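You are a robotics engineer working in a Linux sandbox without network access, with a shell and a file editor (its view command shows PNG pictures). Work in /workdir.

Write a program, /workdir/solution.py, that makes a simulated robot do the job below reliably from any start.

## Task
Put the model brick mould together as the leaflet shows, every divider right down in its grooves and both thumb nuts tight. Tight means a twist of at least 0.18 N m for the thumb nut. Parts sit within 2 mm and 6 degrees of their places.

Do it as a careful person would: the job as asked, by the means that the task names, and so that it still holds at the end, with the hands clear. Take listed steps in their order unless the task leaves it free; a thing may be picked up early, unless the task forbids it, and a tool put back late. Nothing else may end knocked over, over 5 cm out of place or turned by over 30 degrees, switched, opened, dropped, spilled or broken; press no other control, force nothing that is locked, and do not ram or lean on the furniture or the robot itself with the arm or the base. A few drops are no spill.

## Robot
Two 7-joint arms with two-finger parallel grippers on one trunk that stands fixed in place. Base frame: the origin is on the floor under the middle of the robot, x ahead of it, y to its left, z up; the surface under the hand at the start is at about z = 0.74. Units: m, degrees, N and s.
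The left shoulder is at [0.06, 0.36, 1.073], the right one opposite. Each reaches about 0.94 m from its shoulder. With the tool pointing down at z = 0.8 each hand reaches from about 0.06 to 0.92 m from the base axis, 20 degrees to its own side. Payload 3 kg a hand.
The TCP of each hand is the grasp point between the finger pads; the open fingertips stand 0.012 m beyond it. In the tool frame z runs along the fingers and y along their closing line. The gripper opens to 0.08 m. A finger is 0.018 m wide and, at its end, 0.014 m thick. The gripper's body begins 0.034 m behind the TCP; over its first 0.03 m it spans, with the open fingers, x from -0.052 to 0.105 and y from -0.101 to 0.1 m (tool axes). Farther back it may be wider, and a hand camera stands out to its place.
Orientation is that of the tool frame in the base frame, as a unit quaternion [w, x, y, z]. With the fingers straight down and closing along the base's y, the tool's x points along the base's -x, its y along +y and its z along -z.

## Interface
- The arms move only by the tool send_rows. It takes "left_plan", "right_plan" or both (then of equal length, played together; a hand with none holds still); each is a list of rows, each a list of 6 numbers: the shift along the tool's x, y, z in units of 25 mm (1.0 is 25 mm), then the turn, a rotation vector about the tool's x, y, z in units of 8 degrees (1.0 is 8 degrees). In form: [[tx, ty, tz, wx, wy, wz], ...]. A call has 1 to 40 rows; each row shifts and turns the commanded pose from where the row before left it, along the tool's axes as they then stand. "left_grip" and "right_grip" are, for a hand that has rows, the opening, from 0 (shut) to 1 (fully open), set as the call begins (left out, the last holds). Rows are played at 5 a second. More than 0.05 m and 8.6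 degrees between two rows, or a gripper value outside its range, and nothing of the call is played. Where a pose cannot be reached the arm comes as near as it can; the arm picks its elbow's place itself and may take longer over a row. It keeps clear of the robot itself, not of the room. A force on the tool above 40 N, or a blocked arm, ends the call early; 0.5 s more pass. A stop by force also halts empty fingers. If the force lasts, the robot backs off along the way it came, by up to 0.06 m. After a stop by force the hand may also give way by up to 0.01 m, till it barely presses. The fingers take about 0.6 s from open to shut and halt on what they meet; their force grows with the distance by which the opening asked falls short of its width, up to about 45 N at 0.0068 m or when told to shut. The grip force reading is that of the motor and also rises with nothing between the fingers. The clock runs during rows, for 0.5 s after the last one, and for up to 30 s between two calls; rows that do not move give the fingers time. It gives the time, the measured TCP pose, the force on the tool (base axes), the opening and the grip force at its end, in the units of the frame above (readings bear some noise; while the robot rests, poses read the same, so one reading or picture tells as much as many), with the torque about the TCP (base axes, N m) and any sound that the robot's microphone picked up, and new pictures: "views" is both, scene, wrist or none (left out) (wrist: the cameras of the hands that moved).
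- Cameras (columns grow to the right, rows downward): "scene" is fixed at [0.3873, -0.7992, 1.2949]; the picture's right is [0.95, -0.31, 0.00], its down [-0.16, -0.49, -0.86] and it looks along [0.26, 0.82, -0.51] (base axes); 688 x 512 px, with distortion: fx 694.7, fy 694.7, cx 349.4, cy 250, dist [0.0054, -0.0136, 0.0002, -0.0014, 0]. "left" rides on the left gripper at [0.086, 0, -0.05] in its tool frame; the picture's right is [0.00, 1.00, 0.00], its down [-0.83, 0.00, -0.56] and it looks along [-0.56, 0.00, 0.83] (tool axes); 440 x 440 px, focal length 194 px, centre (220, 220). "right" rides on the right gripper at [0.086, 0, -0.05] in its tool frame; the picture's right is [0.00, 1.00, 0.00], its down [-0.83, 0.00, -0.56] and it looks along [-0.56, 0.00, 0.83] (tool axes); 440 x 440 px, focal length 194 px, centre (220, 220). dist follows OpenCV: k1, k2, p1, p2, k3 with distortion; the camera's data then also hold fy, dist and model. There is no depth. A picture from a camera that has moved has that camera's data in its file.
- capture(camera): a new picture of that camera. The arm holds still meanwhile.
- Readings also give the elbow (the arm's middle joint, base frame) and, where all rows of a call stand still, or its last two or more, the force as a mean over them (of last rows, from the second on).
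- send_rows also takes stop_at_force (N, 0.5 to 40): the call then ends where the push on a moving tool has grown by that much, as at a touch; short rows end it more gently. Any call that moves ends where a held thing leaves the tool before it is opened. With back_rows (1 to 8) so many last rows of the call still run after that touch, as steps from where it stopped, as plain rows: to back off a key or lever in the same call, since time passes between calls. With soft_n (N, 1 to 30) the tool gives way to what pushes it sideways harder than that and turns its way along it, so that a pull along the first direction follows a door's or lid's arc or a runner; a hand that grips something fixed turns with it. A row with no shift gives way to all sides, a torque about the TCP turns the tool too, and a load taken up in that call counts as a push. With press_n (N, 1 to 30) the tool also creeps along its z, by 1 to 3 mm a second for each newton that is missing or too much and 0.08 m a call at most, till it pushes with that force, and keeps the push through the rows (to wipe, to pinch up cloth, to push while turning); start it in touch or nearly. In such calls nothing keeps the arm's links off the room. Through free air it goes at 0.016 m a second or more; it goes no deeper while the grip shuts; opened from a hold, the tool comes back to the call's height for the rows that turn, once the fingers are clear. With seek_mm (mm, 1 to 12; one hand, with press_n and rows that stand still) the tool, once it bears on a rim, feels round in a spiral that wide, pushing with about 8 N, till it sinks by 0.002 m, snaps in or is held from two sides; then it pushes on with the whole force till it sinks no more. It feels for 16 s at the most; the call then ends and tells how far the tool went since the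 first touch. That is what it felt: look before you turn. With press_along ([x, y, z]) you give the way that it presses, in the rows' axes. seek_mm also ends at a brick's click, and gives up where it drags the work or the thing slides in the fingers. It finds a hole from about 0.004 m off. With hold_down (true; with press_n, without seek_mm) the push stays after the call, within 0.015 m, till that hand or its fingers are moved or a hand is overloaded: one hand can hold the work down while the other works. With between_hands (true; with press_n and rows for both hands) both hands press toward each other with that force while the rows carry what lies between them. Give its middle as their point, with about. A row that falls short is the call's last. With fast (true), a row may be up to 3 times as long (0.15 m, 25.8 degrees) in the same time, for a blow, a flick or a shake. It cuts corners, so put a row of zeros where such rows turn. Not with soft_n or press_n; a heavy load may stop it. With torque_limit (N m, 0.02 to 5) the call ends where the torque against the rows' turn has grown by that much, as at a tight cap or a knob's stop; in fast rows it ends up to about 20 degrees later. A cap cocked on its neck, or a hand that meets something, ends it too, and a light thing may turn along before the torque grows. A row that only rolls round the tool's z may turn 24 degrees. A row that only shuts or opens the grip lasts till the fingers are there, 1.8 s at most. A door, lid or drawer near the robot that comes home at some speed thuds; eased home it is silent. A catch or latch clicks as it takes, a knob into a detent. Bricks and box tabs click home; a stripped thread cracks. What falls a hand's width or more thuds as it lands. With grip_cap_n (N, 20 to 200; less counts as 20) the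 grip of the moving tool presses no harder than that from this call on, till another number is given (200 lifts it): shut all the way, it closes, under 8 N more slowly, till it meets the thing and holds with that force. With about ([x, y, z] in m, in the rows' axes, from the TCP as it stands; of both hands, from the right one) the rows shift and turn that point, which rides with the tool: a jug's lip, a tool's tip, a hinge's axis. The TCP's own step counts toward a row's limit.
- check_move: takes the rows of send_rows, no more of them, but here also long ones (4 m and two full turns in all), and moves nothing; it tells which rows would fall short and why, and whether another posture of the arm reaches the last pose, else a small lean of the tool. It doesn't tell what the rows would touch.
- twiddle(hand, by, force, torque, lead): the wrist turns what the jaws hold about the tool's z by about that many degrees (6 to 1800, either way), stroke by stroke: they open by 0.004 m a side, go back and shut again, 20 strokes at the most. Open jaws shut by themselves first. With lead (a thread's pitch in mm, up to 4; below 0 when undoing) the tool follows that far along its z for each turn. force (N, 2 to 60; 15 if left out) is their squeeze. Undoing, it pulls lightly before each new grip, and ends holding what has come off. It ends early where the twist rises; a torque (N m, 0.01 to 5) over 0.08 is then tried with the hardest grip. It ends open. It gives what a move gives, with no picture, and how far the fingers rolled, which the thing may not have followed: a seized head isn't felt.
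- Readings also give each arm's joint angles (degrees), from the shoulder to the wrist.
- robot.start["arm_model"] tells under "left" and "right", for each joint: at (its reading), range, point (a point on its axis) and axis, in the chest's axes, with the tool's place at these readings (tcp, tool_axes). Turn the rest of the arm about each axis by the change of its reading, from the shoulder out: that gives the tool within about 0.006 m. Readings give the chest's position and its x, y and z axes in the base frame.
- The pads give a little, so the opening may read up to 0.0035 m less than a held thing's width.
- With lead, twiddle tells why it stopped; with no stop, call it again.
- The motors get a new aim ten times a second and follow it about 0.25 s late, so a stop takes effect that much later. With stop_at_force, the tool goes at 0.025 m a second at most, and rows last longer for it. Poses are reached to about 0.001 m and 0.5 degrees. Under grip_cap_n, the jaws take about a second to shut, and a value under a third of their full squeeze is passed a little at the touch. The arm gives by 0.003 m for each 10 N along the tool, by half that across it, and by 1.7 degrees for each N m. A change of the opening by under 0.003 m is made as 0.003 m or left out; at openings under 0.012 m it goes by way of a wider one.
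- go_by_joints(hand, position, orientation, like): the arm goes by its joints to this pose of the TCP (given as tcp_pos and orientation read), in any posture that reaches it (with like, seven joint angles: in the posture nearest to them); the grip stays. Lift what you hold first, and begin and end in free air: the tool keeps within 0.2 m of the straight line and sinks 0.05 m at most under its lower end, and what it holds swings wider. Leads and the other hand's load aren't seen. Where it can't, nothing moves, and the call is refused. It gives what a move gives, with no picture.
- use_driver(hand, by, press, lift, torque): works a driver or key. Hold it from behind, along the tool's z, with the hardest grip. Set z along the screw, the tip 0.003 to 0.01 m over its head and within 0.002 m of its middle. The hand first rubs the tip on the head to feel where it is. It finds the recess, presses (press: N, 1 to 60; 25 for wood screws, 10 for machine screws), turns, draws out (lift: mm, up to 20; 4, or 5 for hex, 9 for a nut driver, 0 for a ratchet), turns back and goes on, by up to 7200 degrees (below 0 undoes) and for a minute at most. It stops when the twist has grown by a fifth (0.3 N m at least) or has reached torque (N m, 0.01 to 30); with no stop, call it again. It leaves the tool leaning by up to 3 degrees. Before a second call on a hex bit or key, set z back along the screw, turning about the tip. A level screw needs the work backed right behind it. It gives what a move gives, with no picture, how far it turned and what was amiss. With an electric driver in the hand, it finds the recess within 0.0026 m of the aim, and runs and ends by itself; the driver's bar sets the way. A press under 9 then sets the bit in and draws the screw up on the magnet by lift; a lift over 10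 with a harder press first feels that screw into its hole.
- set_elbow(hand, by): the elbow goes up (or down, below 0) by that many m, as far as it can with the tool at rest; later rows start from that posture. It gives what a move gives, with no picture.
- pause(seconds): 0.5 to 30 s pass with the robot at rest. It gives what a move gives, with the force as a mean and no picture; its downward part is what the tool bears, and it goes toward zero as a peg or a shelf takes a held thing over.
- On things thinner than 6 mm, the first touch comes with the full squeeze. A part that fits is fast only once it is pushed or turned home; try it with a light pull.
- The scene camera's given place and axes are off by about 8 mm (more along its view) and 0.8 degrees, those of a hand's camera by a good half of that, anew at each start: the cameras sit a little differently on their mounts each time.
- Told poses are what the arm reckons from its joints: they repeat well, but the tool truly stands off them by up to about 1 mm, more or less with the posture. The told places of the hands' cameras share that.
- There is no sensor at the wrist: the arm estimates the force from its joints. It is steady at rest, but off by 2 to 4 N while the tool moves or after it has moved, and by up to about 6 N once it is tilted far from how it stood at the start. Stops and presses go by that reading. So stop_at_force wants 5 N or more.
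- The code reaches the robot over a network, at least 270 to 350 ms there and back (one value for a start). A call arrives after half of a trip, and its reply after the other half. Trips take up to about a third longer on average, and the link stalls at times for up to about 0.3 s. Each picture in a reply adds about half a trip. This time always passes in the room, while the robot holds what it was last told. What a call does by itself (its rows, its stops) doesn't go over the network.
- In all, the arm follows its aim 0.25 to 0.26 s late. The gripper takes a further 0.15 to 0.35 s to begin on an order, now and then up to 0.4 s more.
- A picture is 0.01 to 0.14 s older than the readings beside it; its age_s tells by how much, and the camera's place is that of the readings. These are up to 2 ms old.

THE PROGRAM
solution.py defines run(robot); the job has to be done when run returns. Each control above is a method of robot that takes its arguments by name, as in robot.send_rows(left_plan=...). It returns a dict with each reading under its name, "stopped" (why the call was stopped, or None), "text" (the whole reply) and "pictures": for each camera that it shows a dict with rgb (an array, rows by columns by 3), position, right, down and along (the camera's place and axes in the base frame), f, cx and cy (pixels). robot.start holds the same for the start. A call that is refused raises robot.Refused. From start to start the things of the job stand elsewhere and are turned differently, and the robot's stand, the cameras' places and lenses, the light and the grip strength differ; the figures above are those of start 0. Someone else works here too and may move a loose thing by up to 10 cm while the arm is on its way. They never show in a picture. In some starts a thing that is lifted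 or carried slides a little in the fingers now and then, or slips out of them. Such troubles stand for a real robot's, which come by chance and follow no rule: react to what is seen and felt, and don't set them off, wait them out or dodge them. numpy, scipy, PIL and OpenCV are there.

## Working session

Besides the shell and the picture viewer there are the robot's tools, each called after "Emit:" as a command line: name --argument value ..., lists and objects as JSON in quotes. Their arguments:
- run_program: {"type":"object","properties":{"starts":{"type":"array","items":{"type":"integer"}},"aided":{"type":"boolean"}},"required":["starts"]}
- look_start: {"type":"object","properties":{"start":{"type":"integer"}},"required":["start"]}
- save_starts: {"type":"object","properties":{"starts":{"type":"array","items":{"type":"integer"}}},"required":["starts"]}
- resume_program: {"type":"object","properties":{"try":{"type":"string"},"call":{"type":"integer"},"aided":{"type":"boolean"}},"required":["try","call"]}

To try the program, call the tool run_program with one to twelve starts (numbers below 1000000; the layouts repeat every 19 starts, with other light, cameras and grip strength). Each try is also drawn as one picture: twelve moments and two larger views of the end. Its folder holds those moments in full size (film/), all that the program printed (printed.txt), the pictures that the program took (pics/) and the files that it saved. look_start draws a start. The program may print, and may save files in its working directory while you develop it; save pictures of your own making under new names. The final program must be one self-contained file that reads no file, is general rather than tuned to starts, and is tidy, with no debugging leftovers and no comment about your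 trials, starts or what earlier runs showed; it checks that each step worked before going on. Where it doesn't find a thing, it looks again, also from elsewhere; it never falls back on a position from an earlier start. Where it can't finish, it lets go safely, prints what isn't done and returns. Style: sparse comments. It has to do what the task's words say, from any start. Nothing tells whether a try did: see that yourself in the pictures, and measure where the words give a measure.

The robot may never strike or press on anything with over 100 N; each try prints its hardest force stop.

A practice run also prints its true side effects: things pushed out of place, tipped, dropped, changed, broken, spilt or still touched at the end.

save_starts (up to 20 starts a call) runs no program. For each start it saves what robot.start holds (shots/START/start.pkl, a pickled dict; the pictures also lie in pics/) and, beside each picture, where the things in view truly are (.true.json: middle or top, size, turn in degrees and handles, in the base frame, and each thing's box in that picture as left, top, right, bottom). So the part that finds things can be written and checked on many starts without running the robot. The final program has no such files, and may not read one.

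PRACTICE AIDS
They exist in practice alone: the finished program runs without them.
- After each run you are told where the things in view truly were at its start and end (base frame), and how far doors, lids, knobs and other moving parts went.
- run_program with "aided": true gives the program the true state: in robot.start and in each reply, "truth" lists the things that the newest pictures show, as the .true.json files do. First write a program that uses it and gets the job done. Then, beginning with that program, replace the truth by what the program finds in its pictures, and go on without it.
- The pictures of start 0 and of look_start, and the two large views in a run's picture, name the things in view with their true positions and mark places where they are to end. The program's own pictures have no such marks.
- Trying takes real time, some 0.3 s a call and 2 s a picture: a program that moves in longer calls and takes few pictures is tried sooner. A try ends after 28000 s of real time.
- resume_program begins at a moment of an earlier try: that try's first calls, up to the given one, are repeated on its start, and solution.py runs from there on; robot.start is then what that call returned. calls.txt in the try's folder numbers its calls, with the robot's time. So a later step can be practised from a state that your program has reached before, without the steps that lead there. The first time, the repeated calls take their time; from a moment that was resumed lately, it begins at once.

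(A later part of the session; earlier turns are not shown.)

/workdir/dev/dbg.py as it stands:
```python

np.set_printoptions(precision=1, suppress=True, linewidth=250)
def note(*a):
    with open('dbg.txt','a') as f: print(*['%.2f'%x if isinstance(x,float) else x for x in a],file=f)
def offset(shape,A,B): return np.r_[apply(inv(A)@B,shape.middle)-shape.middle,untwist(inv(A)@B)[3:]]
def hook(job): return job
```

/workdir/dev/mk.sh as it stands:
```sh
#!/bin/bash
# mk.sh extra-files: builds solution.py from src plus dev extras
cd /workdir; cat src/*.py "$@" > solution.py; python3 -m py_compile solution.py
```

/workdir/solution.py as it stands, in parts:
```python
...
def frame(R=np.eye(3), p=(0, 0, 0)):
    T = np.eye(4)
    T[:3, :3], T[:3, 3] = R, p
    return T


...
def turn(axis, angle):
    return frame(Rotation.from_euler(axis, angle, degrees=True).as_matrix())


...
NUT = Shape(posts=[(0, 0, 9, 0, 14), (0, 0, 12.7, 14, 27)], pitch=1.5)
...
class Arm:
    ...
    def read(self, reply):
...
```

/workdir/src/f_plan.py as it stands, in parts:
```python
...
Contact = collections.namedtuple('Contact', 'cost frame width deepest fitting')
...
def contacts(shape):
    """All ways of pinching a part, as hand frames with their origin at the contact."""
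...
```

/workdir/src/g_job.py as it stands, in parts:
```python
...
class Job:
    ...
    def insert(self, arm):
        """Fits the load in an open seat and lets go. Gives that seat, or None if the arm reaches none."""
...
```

```bash
cd /workdir; cat src/e_arm.py src/f_plan.py
```

```text
# ---------------------------------------------------------------- arms

ROW = np.array([25, 25, 25, 8, 8, 8.0])


class Setback(Exception):
    """A step didn't work; the job looks again and goes on."""


class Arm:
    """Rows count from the pose last commanded, so the arm keeps that pose as `aim`.

    `load` is the part in the fingers, with its pose in the hand's frame.
    """

    def __init__(self, robot, name):
        self.robot, self.name = robot, name
        self.side = 1 if name == 'left' else -1
        self.shoulder = np.array([60.0, 360 * self.side, 1073])
        self.home = shift(430, 480 * self.side, 1000) @ DOWN
        self.mount, self.bias, self.table_colour = MOUNT, 0.0, None
        self.load = self.grasp = None
        self.read(robot.start)
        self.aim = self.pose

    def read(self, reply):
        w, *xyz = reply[self.name + '_orientation']
        place = np.array(reply[self.name + '_tcp_pos']) * 1000 - [0, 0, self.bias]
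        self.pose = frame(Rotation.from_quat([*xyz, w]).as_matrix(), place)
        self.gap = reply[self.name + '_finger_gap'] * 1000
        self.reply = reply
        return reply

    def holds(self, width):
        return max(width - 3.6, 1.5) < self.gap < width + 2

    def middle_yaw(self, T):
        d = T[:3, 3] - 207 * T[:3, 2] - self.shoulder
        return np.degrees(np.arctan2(d[1], d[0])) - 45 * self.side

    def posture(self, T):
        """Place, yaw within the wrist's range, and lean about the yawed x and y."""
        up = T @ DOWN
        axis = np.cross([0, 0, 1], up[:3, 2])
        lean = axis / max(norm(axis), 1e-9) * slant(up)
        middle = self.middle_yaw(T)
        yaw = middle + wrap(heading(twist(np.r_[0, 0, 0, -lean]) @ up) - middle)
        return np.r_[T[:3, 3], yaw, apply(turn('z', -yaw), lean)[:2]]

    def slack(self, T):
        """How many mm of reach are left at this pose; negative beyond the wrist's range, too."""
        d = T[:3, 3] - 207 * T[:3, 2] - self.shoulder
        a = d @ T[:3, 2]
        wrist = 155 - abs(self.posture(T)[3] - self.middle_yaw(T))
        return min(719.4 - np.hypot(a, norm(d - a * T[:3, 2]) - 88), 2 * wrist, 260 + self.side * T[1, 3])

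    def route(self, start, *goals, step=40):
        poses = [start]
        for goal in goals:
            a, b = self.posture(poses[-1]), self.posture(goal)
            n = int(max(1, np.ceil(norm((b - a)[:3]) / step), np.ceil((abs(b - a)[3] + norm((b - a)[4:])) / 8)))
            poses += [upright(*q[:4]) @ twist(np.r_[0, 0, 0, q[4:], 0]) @ DOWN for q in np.linspace(a, b, n + 1)[1:]]
        return poses[1:]

    def rows(self, poses):
        return {self.name + '_plan': [(untwist(inv(a) @ b) / ROW).tolist() for a, b in zip([self.aim] + poses, poses)]}

    def can_follow(self, *goals):
        poses = self.route(self.aim, *goals, step=400)
        poses = poses[::-1][::-(-len(poses) // 40)][::-1]
        reply = self.robot.check_move(**self.rows(poses))
        note('check', self.name, reply['text'][:150].replace('\n', '|'))  # dbg
        return not any('fall short' in key for key in reply)

    def play(self, poses, grip=None, **options):
        """Sends the hand through these poses. True if nothing stopped it."""
        if grip is not None:
            options[self.name + '_grip'] = float(np.clip(grip / 80, 0, 1))
        for i in range(0, len(poses), 40):
            part = poses[i:i + 40]
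            reply = self.read(self.robot.send_rows(**self.rows(part), **options))
            self.aim = part[-1]
            if reply['stopped'] or 'press_n' in options or norm((self.pose - self.aim)[:3, 3]) > 8:
                note('  stop', self.name, reply['time'], (self.pose - self.aim)[:3, 3], reply[self.name + '_ft_force'], self.gap, str(reply['stopped'])[:90])  # dbg
                self.aim = self.pose
            if self.load and not self.holds(self.grasp.width):
                raise Setback(f'the {self.load.shape.name} slipped out of the fingers')
            if reply['stopped']:
                return False
        return True

    def go(self, *goals, step=40, **options):
        poses = self.route(self.aim, *goals, step=step)
        return self.play(poses + poses[-1:], **options)

    def move(self, *goals, **options):
        if not self.go(*goals, **options):
            raise Setback(f'the {self.name} hand met something')

    def feel(self, goal, step=1.5):
        """Goes slowly and ends at a touch. Gives the way that was left."""
        self.go(goal, step=step, stop_at_force=7)
        return norm((self.pose - goal)[:3, 3])

    def grip(self, opening):
        self.play([self.aim] * 3, grip=opening)

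    def let_go(self, opening):
        self.load = None
        self.grip(opening)

    def look(self, free=True):
        view = View(self, self.robot.capture(camera=self.name)['pictures'][self.name], self.gap)
        view.tag = len(self.robot.log)  # dbg
        if free:
            self.aim = view.tool
        return view


def viewpoint(target, yaw, distance, pitch=0.0):
    """The hand pose whose camera looks at the target from that distance."""
    camera = upright(*target, yaw) @ DOWN @ turn('y', pitch) @ frame(MOUNT[:3, :3])
    return camera @ shift(z=-distance) @ inv(MOUNT)


# ---------------------------------------------------------------- choosing grasps

# `hold` is the hand's pose in the part's frame once shut; `reach` the one it comes in, maybe rolled.
Grasp = collections.namedtuple('Grasp', 'cost hold reach width opening thin fitting')
Contact = collections.namedtuple('Contact', 'cost frame width deepest fitting')


@functools.cache
def contacts(shape):
    """All ways of pinching a part, as hand frames with their origin at the contact."""
    found, axes = [], np.eye(3)
    for k, (axis, width, deepest, points) in enumerate(shape.pinches):
        y, z = axes[axis], axes[1] if axis == 2 else -axes[2]
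        for twin, point, angle, side in itertools.product(
                shape.twins if shape in (NUT, BAR) else shape.twins[:1], points, range(-180, 180, 15), (0, 180)):
            T = twin @ frame(np.c_[np.cross(y, z), y, z], point) @ turn('y', angle) @ turn('z', side)
            fitting = k == 0 and abs(angle) <= (0 if shape is NUT else 30)
            slope = 0 if shape is NUT and axis == 2 else abs((angle + 45) % 90 - 45)
            cost = 0.5 * slope + 0.15 * abs(point[0]) + 3 * (not fitting)
            if not any(np.allclose(T, c.frame, atol=1e-6) and c.fitting >= fitting for c in found[::-1][:600:1] if shape in (NUT, BAR)):
                found.append(Contact(cost, T, width, deepest, fitting))
    return found


def strain(arm, hand):
    """How awkward a pose is for an arm; infinite out of reach."""
    slack = arm.slack(hand)
    if slack < 3:
        return np.inf
    return 0.8 * max(0, 20 - slack) + 0.1 * slant(hand @ DOWN) + 0.02 * abs(arm.posture(hand)[3] - arm.middle_yaw(hand))


def widest(hand, width, others, margins):
    """The widest of these openings that leaves the fingers room, and that room."""
    best = (-np.inf, 0)
    for margin in margins:
        opening = min(width + 2 * margin, 80)
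        room = clearance(hand_at(hand, opening), others, 2.5)
        if room > best[0] + 0.3:
            best = room, opening
        if room >= 2.5:
            break
    return best[::-1]


def make_grasp(contact, roll, part, others, seated=None):
    """The deepest grasp at this contact for which there is room, at the seat too if one is given."""
    shape, width = part.shape, contact.width
    back = -contact.frame[:3, 2]
    above = min((shape.bounds[int(b > 0), k] - contact.frame[k, 3]) / b for k, b in enumerate(back) if abs(b) > 0.01)
    for deep in [contact.deepest] + [d for d in (4.6, 3.2, 2.2, 1.3, 0.3, -0.7) if d < contact.deepest]:
        bite = deep + above - width / 2 * np.sin(np.radians(abs(roll)))
        reach, hold = (contact.frame @ turn('x', r) @ shift(z=deep - 12) for r in (roll, 0))
        if bite < 2.3:
            break
        if min(clearance(hand_at(part.pose @ reach, width + 4), others, 1),
               clearance(hand_at(hold, width + 4), [(shape, np.eye(4))], 1)) < 0.45:
            continue
        if seated and clearance(hand_at(seated[0] @ hold, width + 3.5), seated[1], 1) < 0.8:
            continue
        opening, room = widest(part.pose @ reach, width, others, (8, 5, 3, 2))
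        leaflet = clearance(hand_at(part.pose @ reach, opening)[:1], others)
        cost = 25 / bite + 2 * (2.5 - room) + 12 / (opening - width) + 2 * (10 - leaflet)
        return Grasp(cost, hold, reach, width, opening, bite < 5, contact.fitting)


def approaches(arms, part, fitting):
    """Cost, arm, contact and roll of each way in which a hand reaches the part from above."""
    found = []
    for contact in contacts(part.shape):
        if contact.fitting < fitting or (part.pose @ contact.frame)[2, 2] > -0.6:
            continue
        for arm, roll in itertools.product(arms, (0,) if in_holder(*part) else (0, -6, 6, -11, 11, -15, 15)):
            cost = contact.cost + abs(roll) + strain(arm, part.pose @ contact.frame @ turn('x', roll) @ shift(z=-6))
            if cost < np.inf:
                found.append((cost, arm, contact, roll))
    return sorted(found, key=lambda f: f[0])


def seatings(arm, shape, hold, plate, seats):
    """Cost, seat and the part's pose on the plate for each seat that the arm reaches with this hold."""
    options = [(strain(arm, plate @ seat @ twin @ hold), seat, seat @ twin)
               for seat in seats for twin in shape.twins if (twin @ hold)[2, 2] < -0.8]
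    return sorted((o for o in options if o[0] < np.inf), key=lambda o: o[0])


def best_pick(arms, part, others, plate=None, seats=None, extra=None):
    """The best (arm, grasp): one that can fit the part if seats are given. `extra` adds to a grasp's cost."""
    best, least = None, np.inf
    for cost, arm, contact, roll in approaches(arms, part, seats is not None):
        if cost + 3 > least:
            break
        seated = None
        if seats is not None:
            options = seatings(arm, part.shape, contact.frame @ shift(z=-6), plate, seats)
            if not options or cost + options[0][0] + 3 > least:
                continue
            cost, seated = cost + options[0][0], (plate @ options[0][2], others)
        grasp = make_grasp(contact, roll, part, others, seated)
        if grasp and cost + grasp.cost < least:
            cost += grasp.cost + (extra(arm, grasp) if extra else 0)
            if cost < least:
                best, least = (arm, grasp), cost
    return best


def best_take(taker, shape, given, plate, seats, mould):
    """Cost and grasp with which a second hand takes a part over so as to fit it, or to stand it up."""
    best, giver = (np.inf, None), hand_at(given.hold, given.width + 12)
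    for contact in sorted((c for c in contacts(shape) if c.fitting), key=lambda c: c.cost):
        hold = contact.frame @ shift(z=contact.deepest - 12 - 9 * np.sin(np.radians(min(slant(contact.frame @ DOWN), 180 - slant(contact.frame @ DOWN)))))
        if contact.cost > best[0] or hold[:3, 2] @ given.hold[:3, 2] > 0.3:
            continue
        options = [o for o in seatings(taker, shape, hold, plate, seats)[:1]
                   if clearance(hand_at(plate @ o[2] @ hold, contact.width + 3.5), mould, 1) > 0.8]
        cost = contact.cost + (options[0][0] if options else np.inf if shape in HOLDERS else 25)
        if cost < best[0]:
            opening = min(contact.width + 14, 80)
            hands = [hand_at(hold @ shift(z=-back), opening) for back in (0, 20, 45)]
            palms = min(clearance(hands[0][:1], giver, 25), clearance(hands[0], giver[:1], 25))
            cost += 0.6 * (25 - palms)
            if palms > 7 and cost < best[0] and all(clearance(h, giver, 3) > 2 for h in hands):
                best = cost, Grasp(cost, hold, hold, contact.width, opening, False, True)
    return best


def meetings(giver, taker, given, taken, place):
    """Poses of the part in the air at which both hands can hold it, the easiest first."""
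    z1, z2 = given[:3, 2], taken[:3, 2]
    across = (z1 - z2) / norm(z1 - z2)
    down = z1 + z2 if norm(z1 + z2) > 0.2 else np.cross(across, given[:3, 0])
    down = down / norm(down)
    base = frame(np.c_[[giver.side, 0, 0], [0, -giver.side, 0], [0, 0, -1]] @ np.c_[np.cross(across, down), across, down].T)
    base = base @ shift(*-(given[:3, 3] + taken[:3, 3]) / 2)
    options = []
    for yaw, tip, swing in itertools.product((0, -25, 25, -50, 50), (0, -15, 15), range(-180, 180, 20)):
        pose = shift(*place) @ turn('z', yaw) @ turn('x', tip) @ turn('y', swing) @ base
        hands = ((giver, pose @ given), (taker, pose @ taken))
        if all(slant(T @ DOWN) < 96 and arm.slack(T) > 25 for arm, T in hands):
            options.append((sum(strain(arm, T) + 0.3 * max(0, 90 - arm.slack(T)) for arm, T in hands)
                            + 0.1 * (abs(yaw) + abs(tip)), pose))
    return [pose for _, pose in sorted(options, key=lambda o: o[0])]
```

```bash
cd /workdir; cat src/g_job.py
```

```text
# ---------------------------------------------------------------- the job

CENTRE = np.array([680.0, 40, 750])
BENCH = np.array([470.0, 30, TABLE])
PLATE_Z = TABLE + 2
TORQUE = 0.3
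LEAD = 1.25


class Job:
    def __init__(self, robot):
        self.robot = robot
        self.arms = [Arm(robot, 'right'), Arm(robot, 'left')]
        self.plate = self.leaflet = None
        self.fixed = [(DESK, shift(z=TABLE))]
        self.loose, self.built = [], []
        self.todo = list(SEATS)
        self.last_seen = None

    def mould(self):
        return [(shape, self.plate @ T) for shape, T in [(PLATE, np.eye(4)), *self.built]] if self.plate is not None else []

    def things(self, but=None):
        return self.fixed + self.mould() + [t for t in self.loose if t is not but]

    def seats(self, shape):
        return [T for s, T in self.todo if s is shape]

    def other(self, arm):
        return self.arms[arm is self.arms[0]]

    # ---- moving about

    def aloft(self, arm, hand):
        """The nearest pose at which hand and load clear everything on the table."""
        bodies = hand_at(hand, 80) + ([(arm.load.shape, hand @ arm.load.pose)] if arm.load else [])
        X = np.concatenate([apply(T, corners(b)) for s, T in bodies for b in s.boxes])
        ceiling = max([TABLE + 57] + [apply(T, s.corners)[:, 2].max() for s, T in self.things() if s is not LEAFLET]) + 15
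        move = shift(z=max(0, ceiling - X[:, 2].min()))
        if self.leaflet is not None:
            move[0, 3] = -max(0, apply(inv(self.leaflet) @ move, X)[:, 0].max() + 12) / self.leaflet[0, 0]
        return move @ hand

    def travel(self, arm, goal, grip=None):
        start = self.aloft(arm, arm.aim)
        over = [self.aloft(arm, T) for T in arm.route(start, self.aloft(arm, goal), step=28 if arm.load else 40)]
        poses = arm.route(arm.aim, start, step=20) + arm.route(start, *over, step=48) + arm.route(over[-1], goal, goal, step=20)
        if not arm.play(poses, grip=grip):
            raise Setback(f'the {arm.name} hand met something')

    def park(self, arm):
        if norm((arm.aim - arm.home)[:3, 3]) > 20:
            self.travel(arm, arm.home)

    def look_from(self, arm, hand, grip=None):
        """Takes a picture from as near this pose as the arm gets."""
        self.park(self.other(arm))
        excess = wrap(arm.posture(hand)[3] - arm.middle_yaw(hand))
        hand = shift(*hand[:3, 3]) @ turn('z', np.clip(excess, -140, 140) - excess) @ frame(hand[:3, :3])
        hand = self.aloft(arm, hand)
        for _ in range(60):
            if arm.slack(hand) < 12:
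                hand = shift(*(5 * (arm.shoulder - hand[:3, 3]) / norm((arm.shoulder - hand[:3, 3])[:2]))[:2]) @ hand
        self.travel(arm, hand, grip)
        return arm.look()

    def survey(self, arm, centre, distance):
        yaws = sorted((-75, 0, 75), key=lambda yaw: abs(yaw - arm.posture(arm.aim)[3]))
        yaws = [yaws[0], 0, -yaws[0]] if yaws[0] else [75, 0, -75]
        return [self.look_from(arm, viewpoint([*centre[:2], TABLE + 10], yaw, distance), None if arm.load else 80) for yaw in yaws]

    # ---- finding things

    def fit_mould(self, views, pose, doubt, others=()):
        pose = upright(*pose[:2, 3], PLATE_Z, heading(pose))
        return align(views, [(PLATE, np.eye(4)), *self.built], pose, [*self.loose, *others], pose,
                     [doubt, doubt, 0.7, 0.1, 0.1, doubt / 2.5], (12, 5) if doubt > 2 else (5,))

    def find_mould(self, arm):
        """Looks for the plate afresh, from further off."""
        for shift_by, yaw in ((0, 0), (-60, 40), (60, -40)):
            view = self.look_from(arm, viewpoint(CENTRE + [0, shift_by, 0], yaw, 330))
            score, pose = find_slab([view], PLATE, 'mould', CENTRE, 300)
            fit = max((self.fit_mould([view], pose @ T, 4) for T in (np.eye(4), HALF)), key=lambda f: f.evidence)
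            note('mould', fit.pose[:3, 3], heading(fit.pose), score, fit.quality)  # dbg
            if score > 0.5 and fit.quality > 0.15:
                self.plate = fit.pose
                return
        raise Setback('the mould plate is not to be seen')

    def set_up(self, arm):
        """Learns how this hand's camera sits, from the fingers and the plate. Gives the wide picture."""
        for attempt in range(4):
            arm.mount = MOUNT
            wide = self.look_from(arm, viewpoint(CENTRE + [0, 50 * (-1) ** attempt * (attempt > 1), 0], 0, 330), 80)
            arm.table_colour = np.log(np.median(wide.smooth[:120], (0, 1)) + 4)
            rough_mount(wide)
            score, plate = find_slab([wide], PLATE, 'grey', CENTRE, 300)
            if score < 0.5:
                continue
            self.plate = plate = self.fit_mould([wide], plate, 4).pose
            s = -arm.side
            views = [self.look_from(arm, viewpoint(plate[:3, 3] + [x, s * y, 16], s * yaw, distance, pitch), gap)
                     for x, y, yaw, distance, pitch, gap in ((-20, 0, 0, 190, 0, 80), (-20, -40, -45, 190, -10, 40),
                                                             (0, -40, 30, 160, -25, 80), (0, -40, 90, 170, -25, 80))]
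            plate = calibrate(views, plate)
            arm.aim = shift(z=PLATE_Z - plate[2, 3]) @ arm.aim
            arm.bias += plate[2, 3] - PLATE_Z
            fits = [self.fit_mould([view], plate, 0.5) for view in views]
            note('setup', arm.name, score, plate[:3, 3], heading(plate), untwist(inv(MOUNT) @ arm.mount), np.array([f.quality for f in fits]))  # dbg
            if min(f.quality for f in fits) > 0.2:
                self.plate = fits[0].pose
                return wide
        raise Setback('the mould plate is not to be seen')

    def collect(self, views, shapes, centre, radius):
        """Adds the missing parts of these shapes that the pictures show to the loose ones."""
        for tint in dict.fromkeys(shape.tint for shape in shapes):
            kinds = [shape for shape in PARTS if shape.tint == tint and self.seats(shape)]
            missing = sum(len(self.seats(s)) - sum(t.shape is s for t in self.loose) for s in kinds)
            if missing > 0:
                self.loose += find_parts(views, kinds, centre, radius, self.things(), missing)

    def explore(self):
        pictures, boards = [], []
        for arm in self.arms:
            self.park(self.other(arm))
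            wide = self.set_up(arm)
            pictures.append(wide)
            self.leaflet = find_leaflet(pictures, self.plate)[1]
            near = self.plate[:3, 3] + [0, 285 * arm.side, 0]
            near[0] = 710
            views = self.survey(arm, near, 270)
            pictures += views
            score, board = find_slab(views, BOARD, 'wood', near, 200)
            fit = align(views, [(BOARD, np.eye(4))], board, [], board, [3, 3, 0.3, 0.05, 0.05, 1.5])
            note('board', score, fit.pose[:3, 3], heading(fit.pose), fit.quality)  # dbg
            if score > 0.5:
                self.fixed.append((BOARD, upright(*fit.pose[:2, 3], TABLE, heading(fit.pose))))
            boards.append((views, fit.pose[:3, 3]))
        self.leaflet = find_leaflet(pictures, self.plate)[1]
        self.fixed.append((LEAFLET, self.leaflet))
        note('leaflet', self.leaflet[:3, 3], heading(self.leaflet))  # dbg
        for views, centre in boards:
            self.collect(views, PARTS[1:] + PARTS[:1], centre, 170)
        self.fixed += [(HOLDERS[t.shape], t.pose) for t in self.loose if in_holder(*t)]

    def search(self, shape, enough):
        """Looks round the table, beginning where the part was last, till enough of its kind are known."""
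        x, y = self.plate[:2, 3]
        places = [(self.last_seen, 210)] * (self.last_seen is not None)
        places += [(T[:3, 3], 270) for s, T in self.fixed if s is BOARD][::-1 if shape in HOLDERS else 1]
        places += [(self.plate[:3, 3], 240)] + [(np.array([480, y + dy, 0]), 270) for dy in (0, -280, 280)]
        places += [(np.array([700, y + dy, 0]), 270) for dy in (-480, 480)]
        for centre, distance in places:
            if sum(t.shape is shape for t in self.loose) >= enough:
                break
            note('search', shape.name, centre)  # dbg
            arm = self.arms[int(centre[1] > 20)]
            self.collect(self.survey(arm, centre, distance), [shape], centre, 0.7 * distance)
        self.last_seen = None

    def lose(self, part, why):
        self.loose.remove(part)
        self.last_seen = part.middle
        raise Setback(f'the {part.shape.name} {why}')

    # ---- handling

    def pick(self, arm, part, grasp):
        shape, others = part.shape, self.things(part)
        level = lies_level(shape, part.pose, others)
        hand = part.pose @ grasp.reach
        above = upright(*hand[:3, 3] + [0, 0, 60], arm.posture(hand)[3]) @ DOWN @ shift(-62)
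        views = [self.look_from(arm, above, max(grasp.opening, 40))]
        first = refine(views, shape, part.pose, others, 3.5, level)
        note('pick', shape.name, arm.name, views[0].tag, level, 'q %.2f' % first.quality, offset(shape, part.pose, first.pose), 'hand', arm.posture(hand), 'open', grasp.opening, grasp.hold[:3, 3])  # dbg
        if first.quality < 0.25:
            self.lose(part, 'is not where it was')
        self.travel(arm, first.pose @ grasp.reach @ shift(z=-28), grasp.opening)
        views.append(arm.look())
        second = refine(views[1:], shape, first.pose, others, 2, level)
        both = refine(views, shape, first.pose, others, 1.5, level)
        note('  near', 'q %.2f %.2f' % (second.quality, both.quality), offset(shape, first.pose, second.pose), offset(shape, first.pose, both.pose))  # dbg
        if second.quality < 0.2 or apart(shape, first.pose, second.pose) > 4:
            self.lose(part, 'has been moved')
        rival = max((refine(views, shape, T, others, 1.5, level) for T in flips(shape, both.pose)[1:]),
                    key=lambda f: f.evidence, default=both)
        if rival.evidence > 1.12 * both.evidence:
            part.pose = rival.pose
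            raise Setback(f'the {shape.name} lies the other way round')
        moved, part.pose = apart(shape, part.pose, both.pose), both.pose
        hand = part.pose @ grasp.reach
        if moved > 4 and (clearance(hand_at(hand, grasp.opening), others) < 0.3 or arm.slack(hand) < 2):
            raise Setback(f'the {shape.name} needs another grasp')
        arm.move(hand @ shift(z=-22), step=10)
        left = arm.feel(shift(z=-1.0 * grasp.thin) @ hand, 3)
        if left < 4:
            arm.grip(0)
        note('  shut', 'left %.1f' % left, arm.gap, 'rival %.2f' % (rival.evidence / both.evidence))  # dbg
        if not arm.holds(grasp.width):
            arm.grip(grasp.opening)
            self.lose(part, 'was missed')
        self.loose.remove(part)
        arm.load, arm.grasp = Thing(shape, inv(grasp.hold)), grasp
        arm.move(shift(z=18) @ arm.aim, step=6)

    def measure_load(self, arm, view):
        """Finds how the part sits in the fingers; it may have slid down or swung about the pinch."""
        shape, best = arm.load.shape, None
        pose, pivot = view.hand @ inv(arm.grasp.hold), view.hand @ shift(z=6)
        sideways = 0.4 + 2 * norm(view.hand[2, :2]) + arm.grasp.thin
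        for sigma in ([sideways, 0.3, 2.2, 0.5, 2.5, 0.1 if shape is NUT else 0.8], [2.5, 0.6, 4, 2, 12, 2]):
            fit = align([view], [(shape, np.eye(4))], pose, [], pivot, sigma)
            note('  load', view.tag, untwist(inv(pivot) @ fit.pose @ inv(pose) @ pivot), 'q %.2f' % fit.quality)  # dbg
            if best is None or fit.quality > best.quality + 0.12:
                best = fit
            if best.quality > 0.45:
                break
        if best.quality < 0.1:
            raise Setback(f'the {shape.name} is askew in the fingers')
        arm.load.pose = inv(view.hand) @ best.pose

    def measure_both(self, arm, free=True):
        """Fits the load and the mould in one picture, so that the camera's errors cancel."""
        view = arm.look(free)
        self.measure_load(arm, view)
        fit = self.fit_mould([view], self.plate, 2.5 if free else 1, [(arm.load.shape, view.hand @ arm.load.pose)])
        note('  plate', untwist(inv(self.plate) @ fit.pose), 'q %.2f' % fit.quality)  # dbg
        if fit.quality < 0.12:
            return None
        self.plate = fit.pose
        return view.hand @ arm.load.pose

    def put_down(self, arm):
        """Sets the load on the free table in front, where both hands reach it."""
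        shape = arm.load.shape
        self.travel(arm, self.aloft(arm, arm.aim))
        try:
            self.measure_load(arm, arm.look())
        except Setback:
            arm.load.pose = inv(arm.grasp.hold)
        held, options = arm.load.pose, []
        for rest, yaw, dx, dy in itertools.product(shape.rests, range(0, 360, 30), (0, -40, 40), range(-180, 181, 60)):
            pose = shift(*BENCH + [dx, dy, 0]) @ turn('z', yaw) @ rest @ shift(*-shape.middle)
            pose = shift(z=TABLE - apply(pose, shape.corners)[:, 2].min()) @ pose
            hand = pose @ inv(held)
            if slant(hand @ DOWN) < 50:
                options.append((strain(arm, hand) + slant(hand @ DOWN) + 0.1 * (abs(dx) + abs(dy)) + 15 * abs(pose[0, 0]), pose))
        around = self.things()[1:]
        pose = next((pose for _, pose in sorted(options, key=lambda o: o[0]) if clearance(
            [(shape, pose), *hand_at(pose @ inv(held), 80)], around, 20) >= 20), None)
        if pose is None:
            raise Setback('there is no room to put a part down')
        hand = pose @ inv(held)
        self.travel(arm, shift(z=14) @ hand)
        left = arm.feel(shift(z=-6) @ hand)
        note('down', shape.name, pose[:3, 3], slant(pose), arm.posture(hand), 'left %.1f' % left)  # dbg
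        arm.let_go(min(80, arm.grasp.width + 16))
        self.loose.append(Thing(shape, pose))
        arm.move(arm.aim @ shift(z=-30), step=10)

    def hand_over(self, giver, taken):
        taker, shape = self.other(giver), giver.load.shape
        self.travel(giver, self.aloft(giver, giver.aim))
        self.measure_load(giver, giver.look())
        given = inv(giver.load.pose)
        for pose in meetings(giver, taker, given, taken.hold, BENCH + [30, 0, 130])[:12]:
            rise = max((self.aloft(arm, pose @ T) - pose @ T)[2, 3] for arm, T in ((giver, given), (taker, taken.hold)))
            pose = shift(z=rise) @ pose
            ways = [pose @ taken.hold @ shift(z=z) for z in (-150, 0)]
            if giver.can_follow(pose @ given, pose @ given @ shift(z=-90)) and taker.can_follow(*ways):
                break
        else:
            raise Setback('the hands cannot meet')
        note('meet', giver.posture(pose @ given), taker.posture(pose @ taken.hold), taken.hold[:3, 3])  # dbg
        self.travel(giver, pose @ given)
        view = giver.look()
        self.measure_load(giver, view)
        pose = view.hand @ giver.load.pose
        fingers, views = hand_at(view.hand, giver.gap), []
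        self.travel(taker, pose @ taken.hold @ shift(z=-150), taken.opening)
        for back in (70, 26):
            taker.move(pose @ taken.hold @ shift(z=-back), step=20)
            views.append(taker.look())
            fit = align(views, [(shape, np.eye(4))], pose, fingers, pose @ shift(*shape.middle), [2.5] * 3 + [1.5] * 3)
            note('  take', views[-1].tag, offset(shape, pose, fit.pose), 'q %.2f' % fit.quality)  # dbg
            if fit.quality < 0.15:
                raise Setback(f'the {shape.name} is not seen in the other hand')
            pose = fit.pose
        taker.move(pose @ taken.hold @ shift(z=-20), step=10)
        if taker.feel(pose @ taken.hold, 3) < 4:
            taker.grip(0)
        note('  taken', taker.gap, taker.reply[taker.name + '_ft_force'])  # dbg
        if not taker.holds(taken.width):
            taker.grip(taken.opening)
            raise Setback(f'the {shape.name} was missed in the other hand')
        giver.let_go(min(80, giver.grasp.width + 12))
        taker.load, taker.grasp = Thing(shape, inv(taken.hold)), taken
        giver.move(giver.aim @ shift(z=-30), step=8)
        giver.move(giver.aim @ shift(z=-100))
        self.park(giver)

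    def insert(self, arm):
        """Fits the load in an open seat and lets go. Gives that seat, or None if the arm reaches none."""
        shape = arm.load.shape
        self.park(self.other(arm))
        for _ in range(3):
            options = seatings(arm, shape, arm.grasp.hold, self.plate, self.seats(shape))
            if not options:
                return None
            _, seat, place = options[0]
            goal = lambda height: shift(z=height) @ self.plate @ place @ inv(arm.load.pose)
            self.travel(arm, self.aloft(arm, goal(shape.entry + 15)))
            if self.measure_both(arm) is not None:
                break
            self.find_mould(arm)
        else:
            raise Setback('the mould is not seen clearly')
        home = 7 if shape is NUT else 1.3
        for attempt in range(3):
            arm.move(self.aloft(arm, goal(0)), goal(shape.entry + 4), step=12) if not attempt else arm.move(shift(z=shape.entry + 4 - height) @ arm.aim, step=4)
            if self.measure_both(arm) is None:
                raise Setback('the mould has been moved')
            arm.move(goal(shape.entry + 2), step=3)
            arm.feel(goal(-2.5))
            for remedy in (self.wiggle, self.feel_round, None):
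                pose = self.measure_both(arm, False)
                if pose is None:
                    raise Setback('the mould has been moved')
                error = apply(inv(self.plate @ place) @ pose, shape.corners) - shape.corners
                height = (error @ place[2, :3]).mean()
                note('  depth', error.mean(0), 'F', arm.reply[arm.name + '_ft_force'])  # dbg
                if height < home and norm(error.mean(0)[:2]) < 2:
                    return seat
                if remedy:
                    remedy(arm, shape)
        arm.move(shift(z=shape.entry + 4) @ arm.aim, step=4)
        raise Setback(f'the {shape.name} does not go in')

    def wiggle(self, arm, shape):
        """Presses lightly while turning the part a little to and fro."""
        angle = np.degrees(1.2 / shape.lever[2])
        centre = shift(*(arm.aim @ arm.load.pose)[:3, 3])
        poses = [centre @ upright(0.5 * np.sin(2 * a), 0.5 * np.sin(3 * a), 0, angle * np.sin(a)) @ inv(centre) @ arm.aim
                 for a in np.linspace(0, 4 * np.pi, 29)]
        arm.play(poses, press_n=7, press_along=(-arm.aim[2, :3]).tolist())

    def feel_round(self, arm, shape):
        arm.play([arm.aim] * 3, press_n=12, seek_mm=3, press_along=(-arm.aim[2, :3]).tolist())

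    def tighten(self, arm, seat):
        """Runs the nut down from the open or shut fingers about its head."""
        for _ in range(5):
            reply = arm.read(self.robot.twiddle(hand=arm.name, by=1800, lead=LEAD, torque=TORQUE))
            arm.aim = arm.pose
            note('  twiddle', reply['time'], reply.get('fingers rolled'), reply['stopped'], arm.pose[:3, 3])  # dbg
            if reply['stopped']:
                return 'torque' in reply['stopped']
        return False

    def judge(self, views, shape, seat):
        """Pose of the part at a seat as the pictures show it against the mould, or None if it isn't there."""
        rest = [(s, T) for s, T in self.mould()]
        for view in views:
            fit = self.fit_mould([view], self.plate, 1.5, [(shape, self.plate @ seat)])
            view.drift = inv(view.tool) @ self.plate @ inv(fit.pose) @ view.hand
        pose = self.plate @ seat
        fit = align(views, [(shape, np.eye(4))], pose, rest, pose @ shift(*shape.middle),
                    np.r_[0.7, 0.7, 2.5, np.degrees(2 / shape.lever[:2]), np.degrees(0.7 / shape.lever[2])])
        note('judge', shape.name, views[0].tag, offset(shape, pose, fit.pose), 'apart %.1f q %.2f' % (apart(shape, pose, fit.pose), fit.quality))  # dbg
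        return fit.pose if fit.quality > 0.1 else None

    def finish(self, arm, seat):
        """Lets go of the part in its seat, tightens it if it is a nut, and checks that it sits right."""
        shape, hand = arm.load.shape, arm.aim
        opening = widest(hand, arm.grasp.width, self.mould(), (5, 3, 1.75))[0]
        tight = True
        if shape is NUT:
            if slant(hand @ DOWN) > 1.5:
                arm.let_go(opening)
                arm.move(upright(*(self.plate @ seat)[:2, 3], hand[2, 3], arm.posture(hand)[3]) @ DOWN, step=2)
            arm.load = None
            tight = self.tighten(arm, seat)
        arm.let_go(opening)
        self.last_seen = (self.plate @ seat)[:3, 3]
        arm.move(arm.aim @ shift(z=-28), step=7)
        yaw, target = arm.posture(arm.aim)[3], apply(self.plate @ seat, shape.middle)
        yaw += 80 if yaw < arm.middle_yaw(arm.aim) else -80
        views = [arm.look(), self.look_from(arm, viewpoint(target, yaw, 130, -10), 80)]
        pose = self.judge(views, shape, seat)
        if pose is None:
            raise Setback(f'the {shape.name} is not in its seat')
        self.last_seen = None
        if apart(shape, self.plate @ seat, pose) > 1.8 or not tight:
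            self.loose.append(Thing(shape, pose))
            raise Setback(f'the {shape.name} is not right down')
        self.todo = [(s, T) for s, T in self.todo if T is not seat]
        self.built.append((shape, seat))

    def advance(self, shape):
        """Fits one part of this kind, or brings it a step nearer to that."""
        seats = self.seats(shape)
        self.search(shape, len(seats) if self.last_seen is not None else 1)
        parts = [t for t in self.loose if t.shape is shape]
        if not parts:
            raise Setback(f'a {shape.name} is not to be found')
        part = min(parts, key=lambda t: norm(t.middle - self.plate[:3, 3]))
        others, takes = self.things(part), {}

        def passing(arm, grasp):
            takes[id(grasp)] = best_take(self.other(arm), shape, grasp, self.plate, seats, self.mould())
            return takes[id(grasp)][0]

        plan = best_pick(self.arms, part, others, self.plate, seats)
        direct = plan is not None
        stands = shape not in HOLDERS and any(slant(part.pose @ twin) < 20 for twin in shape.twins)
        if not plan and not stands and (shape is NUT or part.middle[0] < BENCH[0] + 60):
            plan = best_pick(self.arms, part, others, extra=passing)
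        taken = takes[id(plan[1])][1] if plan and not direct else None
        plan = plan or best_pick(self.arms, part, others)
        if not plan:
            self.lose(part, 'is out of reach')
        arm, grasp = plan
        note('==', shape.name, arm.name, 'direct' if direct else 'pass' if taken else 'stage', arm.reply['time'])  # dbg
        self.pick(arm, part, grasp)
        if taken:
            self.hand_over(arm, taken)
            arm = self.other(arm)
        seat = self.insert(arm) if direct or taken else None
        if seat is None:
            self.put_down(arm)
        else:
            self.finish(arm, seat)

    def recover(self):
        """Gets both hands empty and clear."""
        for arm in sorted(self.arms, key=lambda a: a.load is not None):
            if arm.load and not arm.holds(arm.grasp.width):
                self.last_seen, arm.load = arm.pose[:3, 3], None
            if slant(arm.aim @ DOWN) > 35 and not arm.load:
                arm.go(arm.aim @ shift(z=-100), step=15)
                self.park(arm)
            if arm.load:
                self.put_down(arm)

    def build(self):
        self.explore()
        for shape in PARTS:
            tries = 0
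            while self.seats(shape):
                tries += 1
                if tries > 12 + sum(s is shape for s, _ in SEATS):
                    raise Setback(f'the {shape.name} could not be fitted')
                try:
                    self.recover()
                    self.advance(shape)
                except Setback as setback:
                    note('!!', setback)  # dbg
                    print(setback)


def run(robot):
    robot = Recorder(robot)  # dbg
    job = Job(robot)
    job = hook(job)  # dbg
    try:
        job.build()
    except (Setback, robot.Refused) as trouble:
        print('Giving up:', trouble)
    for step in (job.recover, *(functools.partial(job.park, arm) for arm in job.arms)):
        try:
            step()
        except (Setback, robot.Refused) as trouble:
            print(trouble)
    if job.todo:
        print('Not done:', ', '.join(shape.name for shape, _ in job.todo))
    else:
        print('The mould is together and both nuts are tight.')
```

```bash
cd /workdir; python3 - <<'E'
import re
p='src/f_plan.py'; s=open(p).read()
a=s.index('    found, axes = [], np.eye(3)'); b=s.index('def strain')
s=s[:a]+'''    found, axes = {}, np.eye(3)
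    for k, (axis, width, deepest, points) in enumerate(shape.pinches):
        y, z = axes[axis], axes[1] if axis == 2 else -axes[2]
        for twin, point, angle, side in itertools.product(shape.twins, points, range(-180, 180, 15), (0, 180)):
            T = twin @ frame(np.c_[np.cross(y, z), y, z], point) @ turn('y', angle) @ turn('z', side)
            fitting = k == 0 and abs(angle) <= (0 if shape is NUT else 30)
            slope = 0 if shape is NUT and axis == 2 else abs((angle + 45) % 90 - 45)
            cost, key = 0.5 * slope + 0.15 * abs(point[0]) + 3 * (not fitting), tuple(T.round(3).flat)
            if fitting or key not in found:
                found[key] = Contact(cost, T, width, deepest, fitting)
    return list(found.values())


'''+s[b:]
open(p,'w').write(s)
E
dev/mk.sh dev/rec.py dev/dbg.py; export OMP_NUM_THREADS=1 OPENBLAS_NUM_THREADS=1; python3 - <<'E'
import sys,time; sys.path.insert(0,'/workdir')
import solution as S
for p in S.PARTS:
    t=time.time(); c=S.contacts(p); print(p.name,len(c),sum(x.fitting for x in c),time.time()-t)
E
cat dev/logio.py dev/viz.py dev/calls.py dev/d8.py
```

```text
spine 576 50 0.07498621940612793
rail 624 50 0.05426788330078125
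divider 336 10 0.05793023109436035
bar 336 20 0.0867304801940918
nut 1728 24 0.10691332817077637
import pickle, cv2, glob, numpy as np
np.set_printoptions(precision=2, suppress=True, linewidth=200)
def rundir(n):
    return n if isinstance(n,str) and '/' in n else glob.glob('/workdir/runs/%03d_*' % int(n))[0]
def load(n):
    out = []
    with open(rundir(n) + '/log.pkl', 'rb') as f:
        while True:
            try: e = pickle.load(f)
            except EOFError: break
            for p in e[2]['pictures'].values(): p['rgb'] = cv2.imdecode(p['rgb'], 1)
            out.append(e)
    return out
def grid(ims, cols, out='/workdir/m1.png'):
    h=max(i.shape[0] for i in ims); w=max(i.shape[1] for i in ims)
    W=np.zeros((h*((len(ims)+cols-1)//cols),w*cols,3),np.uint8)
    for k,i in enumerate(ims): W[h*(k//cols):h*(k//cols)+i.shape[0],w*(k%cols):w*(k%cols)+i.shape[1]]=i
    cv2.imwrite(out,W[...,::-1])
import sys; sys.path[:0]=['/workdir/dev','/workdir/src']
from logio import *
import types
def lib(files=None):
    import os; files=files or sorted(f[:-3] for f in os.listdir('/workdir/src') if f.endswith('.py'))
    src=''.join(open(f'/workdir/src/{f}.py').read() for f in files)+open('/workdir/dev/dbg.py').read().replace("open('dbg.txt','a')","open('/dev/stdout','a')")
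    m=types.ModuleType('lib'); exec(compile(src,'lib','exec'),m.__dict__); return m
def draw(view,items,scale=2,crop=None,fingers=True):
    im=cv2.resize(view.rgb,None,fx=scale,fy=scale,interpolation=cv2.INTER_CUBIC)
    for k,(s,T) in enumerate(items):
        _,uv,n,rim,_=view.outline(s,T,[x for j,x in enumerate(items) if j!=k])[:5]
        for (u,v),r in zip((uv+0.5)*scale-0.5,rim):
            cv2.circle(im,(int(u*8+.5),int(v*8+.5)),6,(255,0,0) if r else (0,255,0),-1,cv2.LINE_AA,3)
    if crop is not None: im=im[crop[1]*scale:crop[3]*scale,crop[0]*scale:crop[2]*scale]
    return im
def views_of(m,L):
    arms={h:types.SimpleNamespace(mount=m.MOUNT.copy(),name=h,bias=0.0) for h in('left','right')}
    V=[]
    for n,k,r in L:
        if 'left_finger_gap' in r: last=r
        for h,p in r['pictures'].items():
            if h in arms: V.append(m.View(arms[h],p,last[h+'_finger_gap']*1000))
    return arms,V
from logio import *
import sys,re
L=load(sys.argv[1]); a,b=int(sys.argv[2]),int(sys.argv[3])
for i,(n,k,r) in enumerate(L):
    if not a<=i<=b: continue
    h=k.get('hand') or k.get('camera') or ('left' if 'left_plan' in k else 'right')
    extra=[l for l in r['text'].split('\n') if not re.match(r'(time|left_|right_|chest|picture|.*\.png)',l)]
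    print(i,n,h[0],{x:y for x,y in k.items() if 'plan' not in x and x not in('camera','hand')},len(k.get(h+'_plan',[])) or '',*([r['time'],np.array(r[h+'_tcp_pos'])*1000,r[h+'_ft_force'],'gap %.1f'%(r[h+'_finger_gap']*1000)] if 'time' in r and h+'_tcp_pos' in r else []),r['stopped'] or '',' '.join(extra)[:int(sys.argv[4]) if len(sys.argv)>4 else 250])
from s5 import *
CAL=pickle.load(open('/workdir/dev/cal8.pkl','rb')); STARTS=sorted({s for s,_ in CAL})
def get8(s):
    L,arms,V=allviews(f'/workdir/runs/008_start{s}')
    for h in arms:
        a=arms[h]; a.mount,P,a.ids=CAL[s,h]; a.bias=P[2,3]-742.0; a.plate=shift(z=-a.bias)@P; a.views=[V[i] for i in a.ids]; a.table_colour=np.log(np.median(a.views[0].smooth[:120],(0,1))+4)
    return L,arms,V
```

Emit:
run_program --starts '[19,22,26]'

```text
start 19: the program ran to its end; ended at 1749 s after 682 calls; force stops 0; side effects: none; picture: runs/010_start19/film.png
truly, at the start (base frame, m): mould plate middle [0.695, 0.023, 0.768], turned -115.0 degrees; slotted spine middle [0.775, 0.305, 0.764], turned -98.0 degrees; mould divider middle [0.579, 0.391, 0.769], turned -98.0 degrees; mould divider middle [0.564, 0.272, 0.769], turned -98.0 degrees; mould divider middle [0.644, 0.383, 0.769], turned -98.0 degrees; mould divider middle [0.628, 0.264, 0.769], turned -98.0 degrees; mould divider middle [0.701, 0.315, 0.769], turned -98.0 degrees; side rail middle [0.749, -0.264, 0.762], turned -92.0 degrees; clamp bar middle [0.636, -0.171, 0.752], turned -92.0 degrees; side rail middle [0.814, -0.266, 0.762], turned -92.0 degrees; clamp bar middle [0.635, -0.231, 0.752], turned -92.0 degrees; thumb nut middle [0.598, -0.295, 0.761], turned -92.0 degrees; thumb nut middle [0.656, -0.346, 0.761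], turned -92.0 degrees; divider parts board middle [0.681, 0.318, 0.75], turned -98.0 degrees; clamp parts board middle [0.709, -0.263, 0.744], turned -92.0 degrees
truly, at the end (base frame, m): mould plate middle [0.695, 0.023, 0.768], turned -115.0 degrees; slotted spine middle [0.697, 0.021, 0.768], turned -115.0 degrees; mould divider middle [0.579, 0.391, 0.769], turned -98.0 degrees; mould divider middle [0.564, 0.272, 0.769], turned -98.0 degrees; mould divider middle [0.644, 0.383, 0.769], turned -98.0 degrees; mould divider middle [0.628, 0.264, 0.769], turned -98.0 degrees; mould divider middle [0.701, 0.315, 0.769], turned -98.0 degrees; side rail middle [0.749, -0.264, 0.762], turned -92.0 degrees; clamp bar middle [0.636, -0.171, 0.752], turned -92.0 degrees; side rail middle [0.814, -0.266, 0.762], turned -92.0 degrees; clamp bar middle [0.635, -0.231, 0.752], turned -92.0 degrees; thumb nut middle [0.598, -0.295, 0.761], turned -92.0 degrees; thumb nut middle [0.656, -0.346, 0.761], turned -92.0 degrees; divider parts board middle [0.681, 0.318, 0.75], turned -98.0 degrees; clamp parts board middle [0.709, -0.263, 0.744], turned -92.0 degrees
the spine is not in its seat
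a spine is not to be found
a spine is not to be found
a spine is not to be found
a spine is not to be found
the spine was missed
a spine is not to be found
a spine is not to be found
a spine is not to be found
a spine is not to be found
a spine is not to be found
a spine is not to be found
a spine is not to be found
Giving up: the spine could not be fitted
Not done: spine, rail, rail, divider, divider, divider, divider, divider, bar, bar, nut, nut

start 22: the program ran to its end; ended at 1189 s after 493 calls; force stops 0; side effects: none; picture: runs/010_start22/film.png
truly, at the start (base frame, m): mould plate middle [0.66, 0.075, 0.768], turned -110.0 degrees; slotted spine middle [0.79, 0.36, 0.764], turned -89.0 degrees; mould divider middle [0.584, 0.416, 0.769], turned -89.0 degrees; mould divider middle [0.586, 0.296, 0.769], turned -89.0 degrees; mould divider middle [0.649, 0.417, 0.769], turned -89.0 degrees; mould divider middle [0.651, 0.297, 0.769], turned -89.0 degrees; mould divider middle [0.715, 0.358, 0.769], turned -89.0 degrees; side rail middle [0.755, -0.237, 0.762], turned -91.0 degrees; clamp bar middle [0.642, -0.145, 0.752], turned -91.0 degrees; side rail middle [0.82, -0.238, 0.762], turned -91.0 degrees; clamp bar middle [0.641, -0.205, 0.752], turned -91.0 degrees; thumb nut middle [0.605, -0.269, 0.761], turned -91.0 degrees; thumb nut middle [0.664, -0.32, 0.761], turned -91.0 degrees; clamp parts board middle [0.715, -0.236, 0.744], turned -91.0 degrees; divider parts board middle [0.695, 0.358, 0.75], turned -89.0 degrees; mould leaflet middle [0.975, 0.065, 0.873], turned -90.0 degrees
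truly, at the end (base frame, m): mould plate middle [0.636, 0.043, 0.768], turned -104.0 degrees; slotted spine middle [0.637, 0.044, 0.767], turned -104.0 degrees; mould divider middle [0.584, 0.416, 0.769], turned -89.0 degrees; mould divider middle [0.586, 0.296, 0.769], turned -89.0 degrees; mould divider middle [0.649, 0.417, 0.769], turned -89.0 degrees; mould divider middle [0.651, 0.297, 0.769], turned -89.0 degrees; mould divider middle [0.715, 0.358, 0.769], turned -89.0 degrees; side rail middle [0.47, 0.032, 0.754], turned -90.0 degrees; clamp bar middle [0.642, -0.145, 0.752], turned -91.0 degrees; side rail middle [0.82, -0.238, 0.762], turned -91.0 degrees; clamp bar middle [0.641, -0.205, 0.752], turned -91.0 degrees; thumb nut middle [0.605, -0.269, 0.761], turned -91.0 degrees; thumb nut middle [0.664, -0.32, 0.761], turned -91.0 degrees; divider parts board middle [0.695, 0.358, 0.75], turned -89.0 degrees
the spine has been moved
the mould has been moved
the rail does not go in
the mould has been moved
the mould has been moved
the mould has been moved
the mould has been moved
the mould has been moved
the mould has been moved
the mould has been moved
the mould has been moved
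the mould has been moved
the mould has been moved
the mould has been moved
the mould has been moved
Giving up: the rail could not be fitted
Not done: rail, rail, divider, divider, divider, divider, divider, bar, bar, nut, nut

start 26: the program ran to its end; ended at 1047 s after 487 calls; force stops 1, the hardest at 40 N; side effects: none; picture: runs/010_start26/film.png
truly, at the start (base frame, m): mould plate middle [0.666, -0.028, 0.768], turned -77.0 degrees; slotted spine middle [0.773, 0.258, 0.764], turned -93.0 degrees; mould divider middle [0.572, 0.328, 0.769], turned -93.0 degrees; mould divider middle [0.566, 0.208, 0.769], turned -93.0 degrees; mould divider middle [0.636, 0.325, 0.769], turned -93.0 degrees; mould divider middle [0.631, 0.205, 0.769], turned -93.0 degrees; mould divider middle [0.698, 0.262, 0.769], turned -93.0 degrees; side rail middle [0.755, -0.336, 0.762], turned -91.0 degrees; clamp bar middle [0.642, -0.244, 0.752], turned -91.0 degrees; side rail middle [0.82, -0.337, 0.762], turned -91.0 degrees; clamp bar middle [0.641, -0.304, 0.752], turned -91.0 degrees; thumb nut middle [0.605, -0.368, 0.761], turned -91.0 degrees; thumb nut middle [0.664, -0.419, 0.761], turned -91.0 degrees; divider parts board middle [0.678, 0.263, 0.75], turned -93.0 degrees; clamp parts board middle [0.715, -0.335, 0.744], turned -91.0 degrees
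truly, at the end (base frame, m): mould plate middle [0.665, -0.03, 0.768], turned -77.0 degrees; slotted spine middle [0.664, -0.03, 0.767], turned -77.0 degrees; mould divider middle [0.571, 0.328, 0.769], turned -93.0 degrees; mould divider middle [0.471, 0.029, 0.759], turned 90.0 degrees; mould divider middle [0.636, 0.325, 0.769], turned -93.0 degrees; mould divider middle [0.665, -0.03, 0.777], turned -167.0 degrees; mould divider middle [0.698, 0.262, 0.769], turned -93.0 degrees; side rail middle [0.64, -0.035, 0.767], turned -77.0 degrees; clamp bar middle [0.642, -0.244, 0.752], turned -91.0 degrees; side rail middle [0.689, -0.024, 0.767], turned 103.0 degrees; clamp bar middle [0.641, -0.304, 0.752], turned -91.0 degrees; thumb nut middle [0.605, -0.368, 0.761], turned -91.0 degrees; thumb nut middle [0.664, -0.419, 0.761], turned -91.0 degrees; clamp parts board middle [0.715, -0.335, 0.744], turned -91.0 degrees; divider parts board middle [0.678, 0.263, 0.75], turned -93.0 degrees
the divider is askew in the fingers
the divider is askew in the fingers
the divider is askew in the fingers
the divider is askew in the fingers
the divider is askew in the fingers
the divider slipped out of the fingers
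the divider is askew in the fingers
the divider is askew in the fingers
the divider is askew in the fingers
the divider is askew in the fingers
the divider is askew in the fingers
the divider is askew in the fingers
the divider is askew in the fingers
the divider is askew in the fingers
the divider is askew in the fingers
Giving up: the divider could not be fitted
Not done: divider, divider, divider, divider, bar, bar, nut, nut
```

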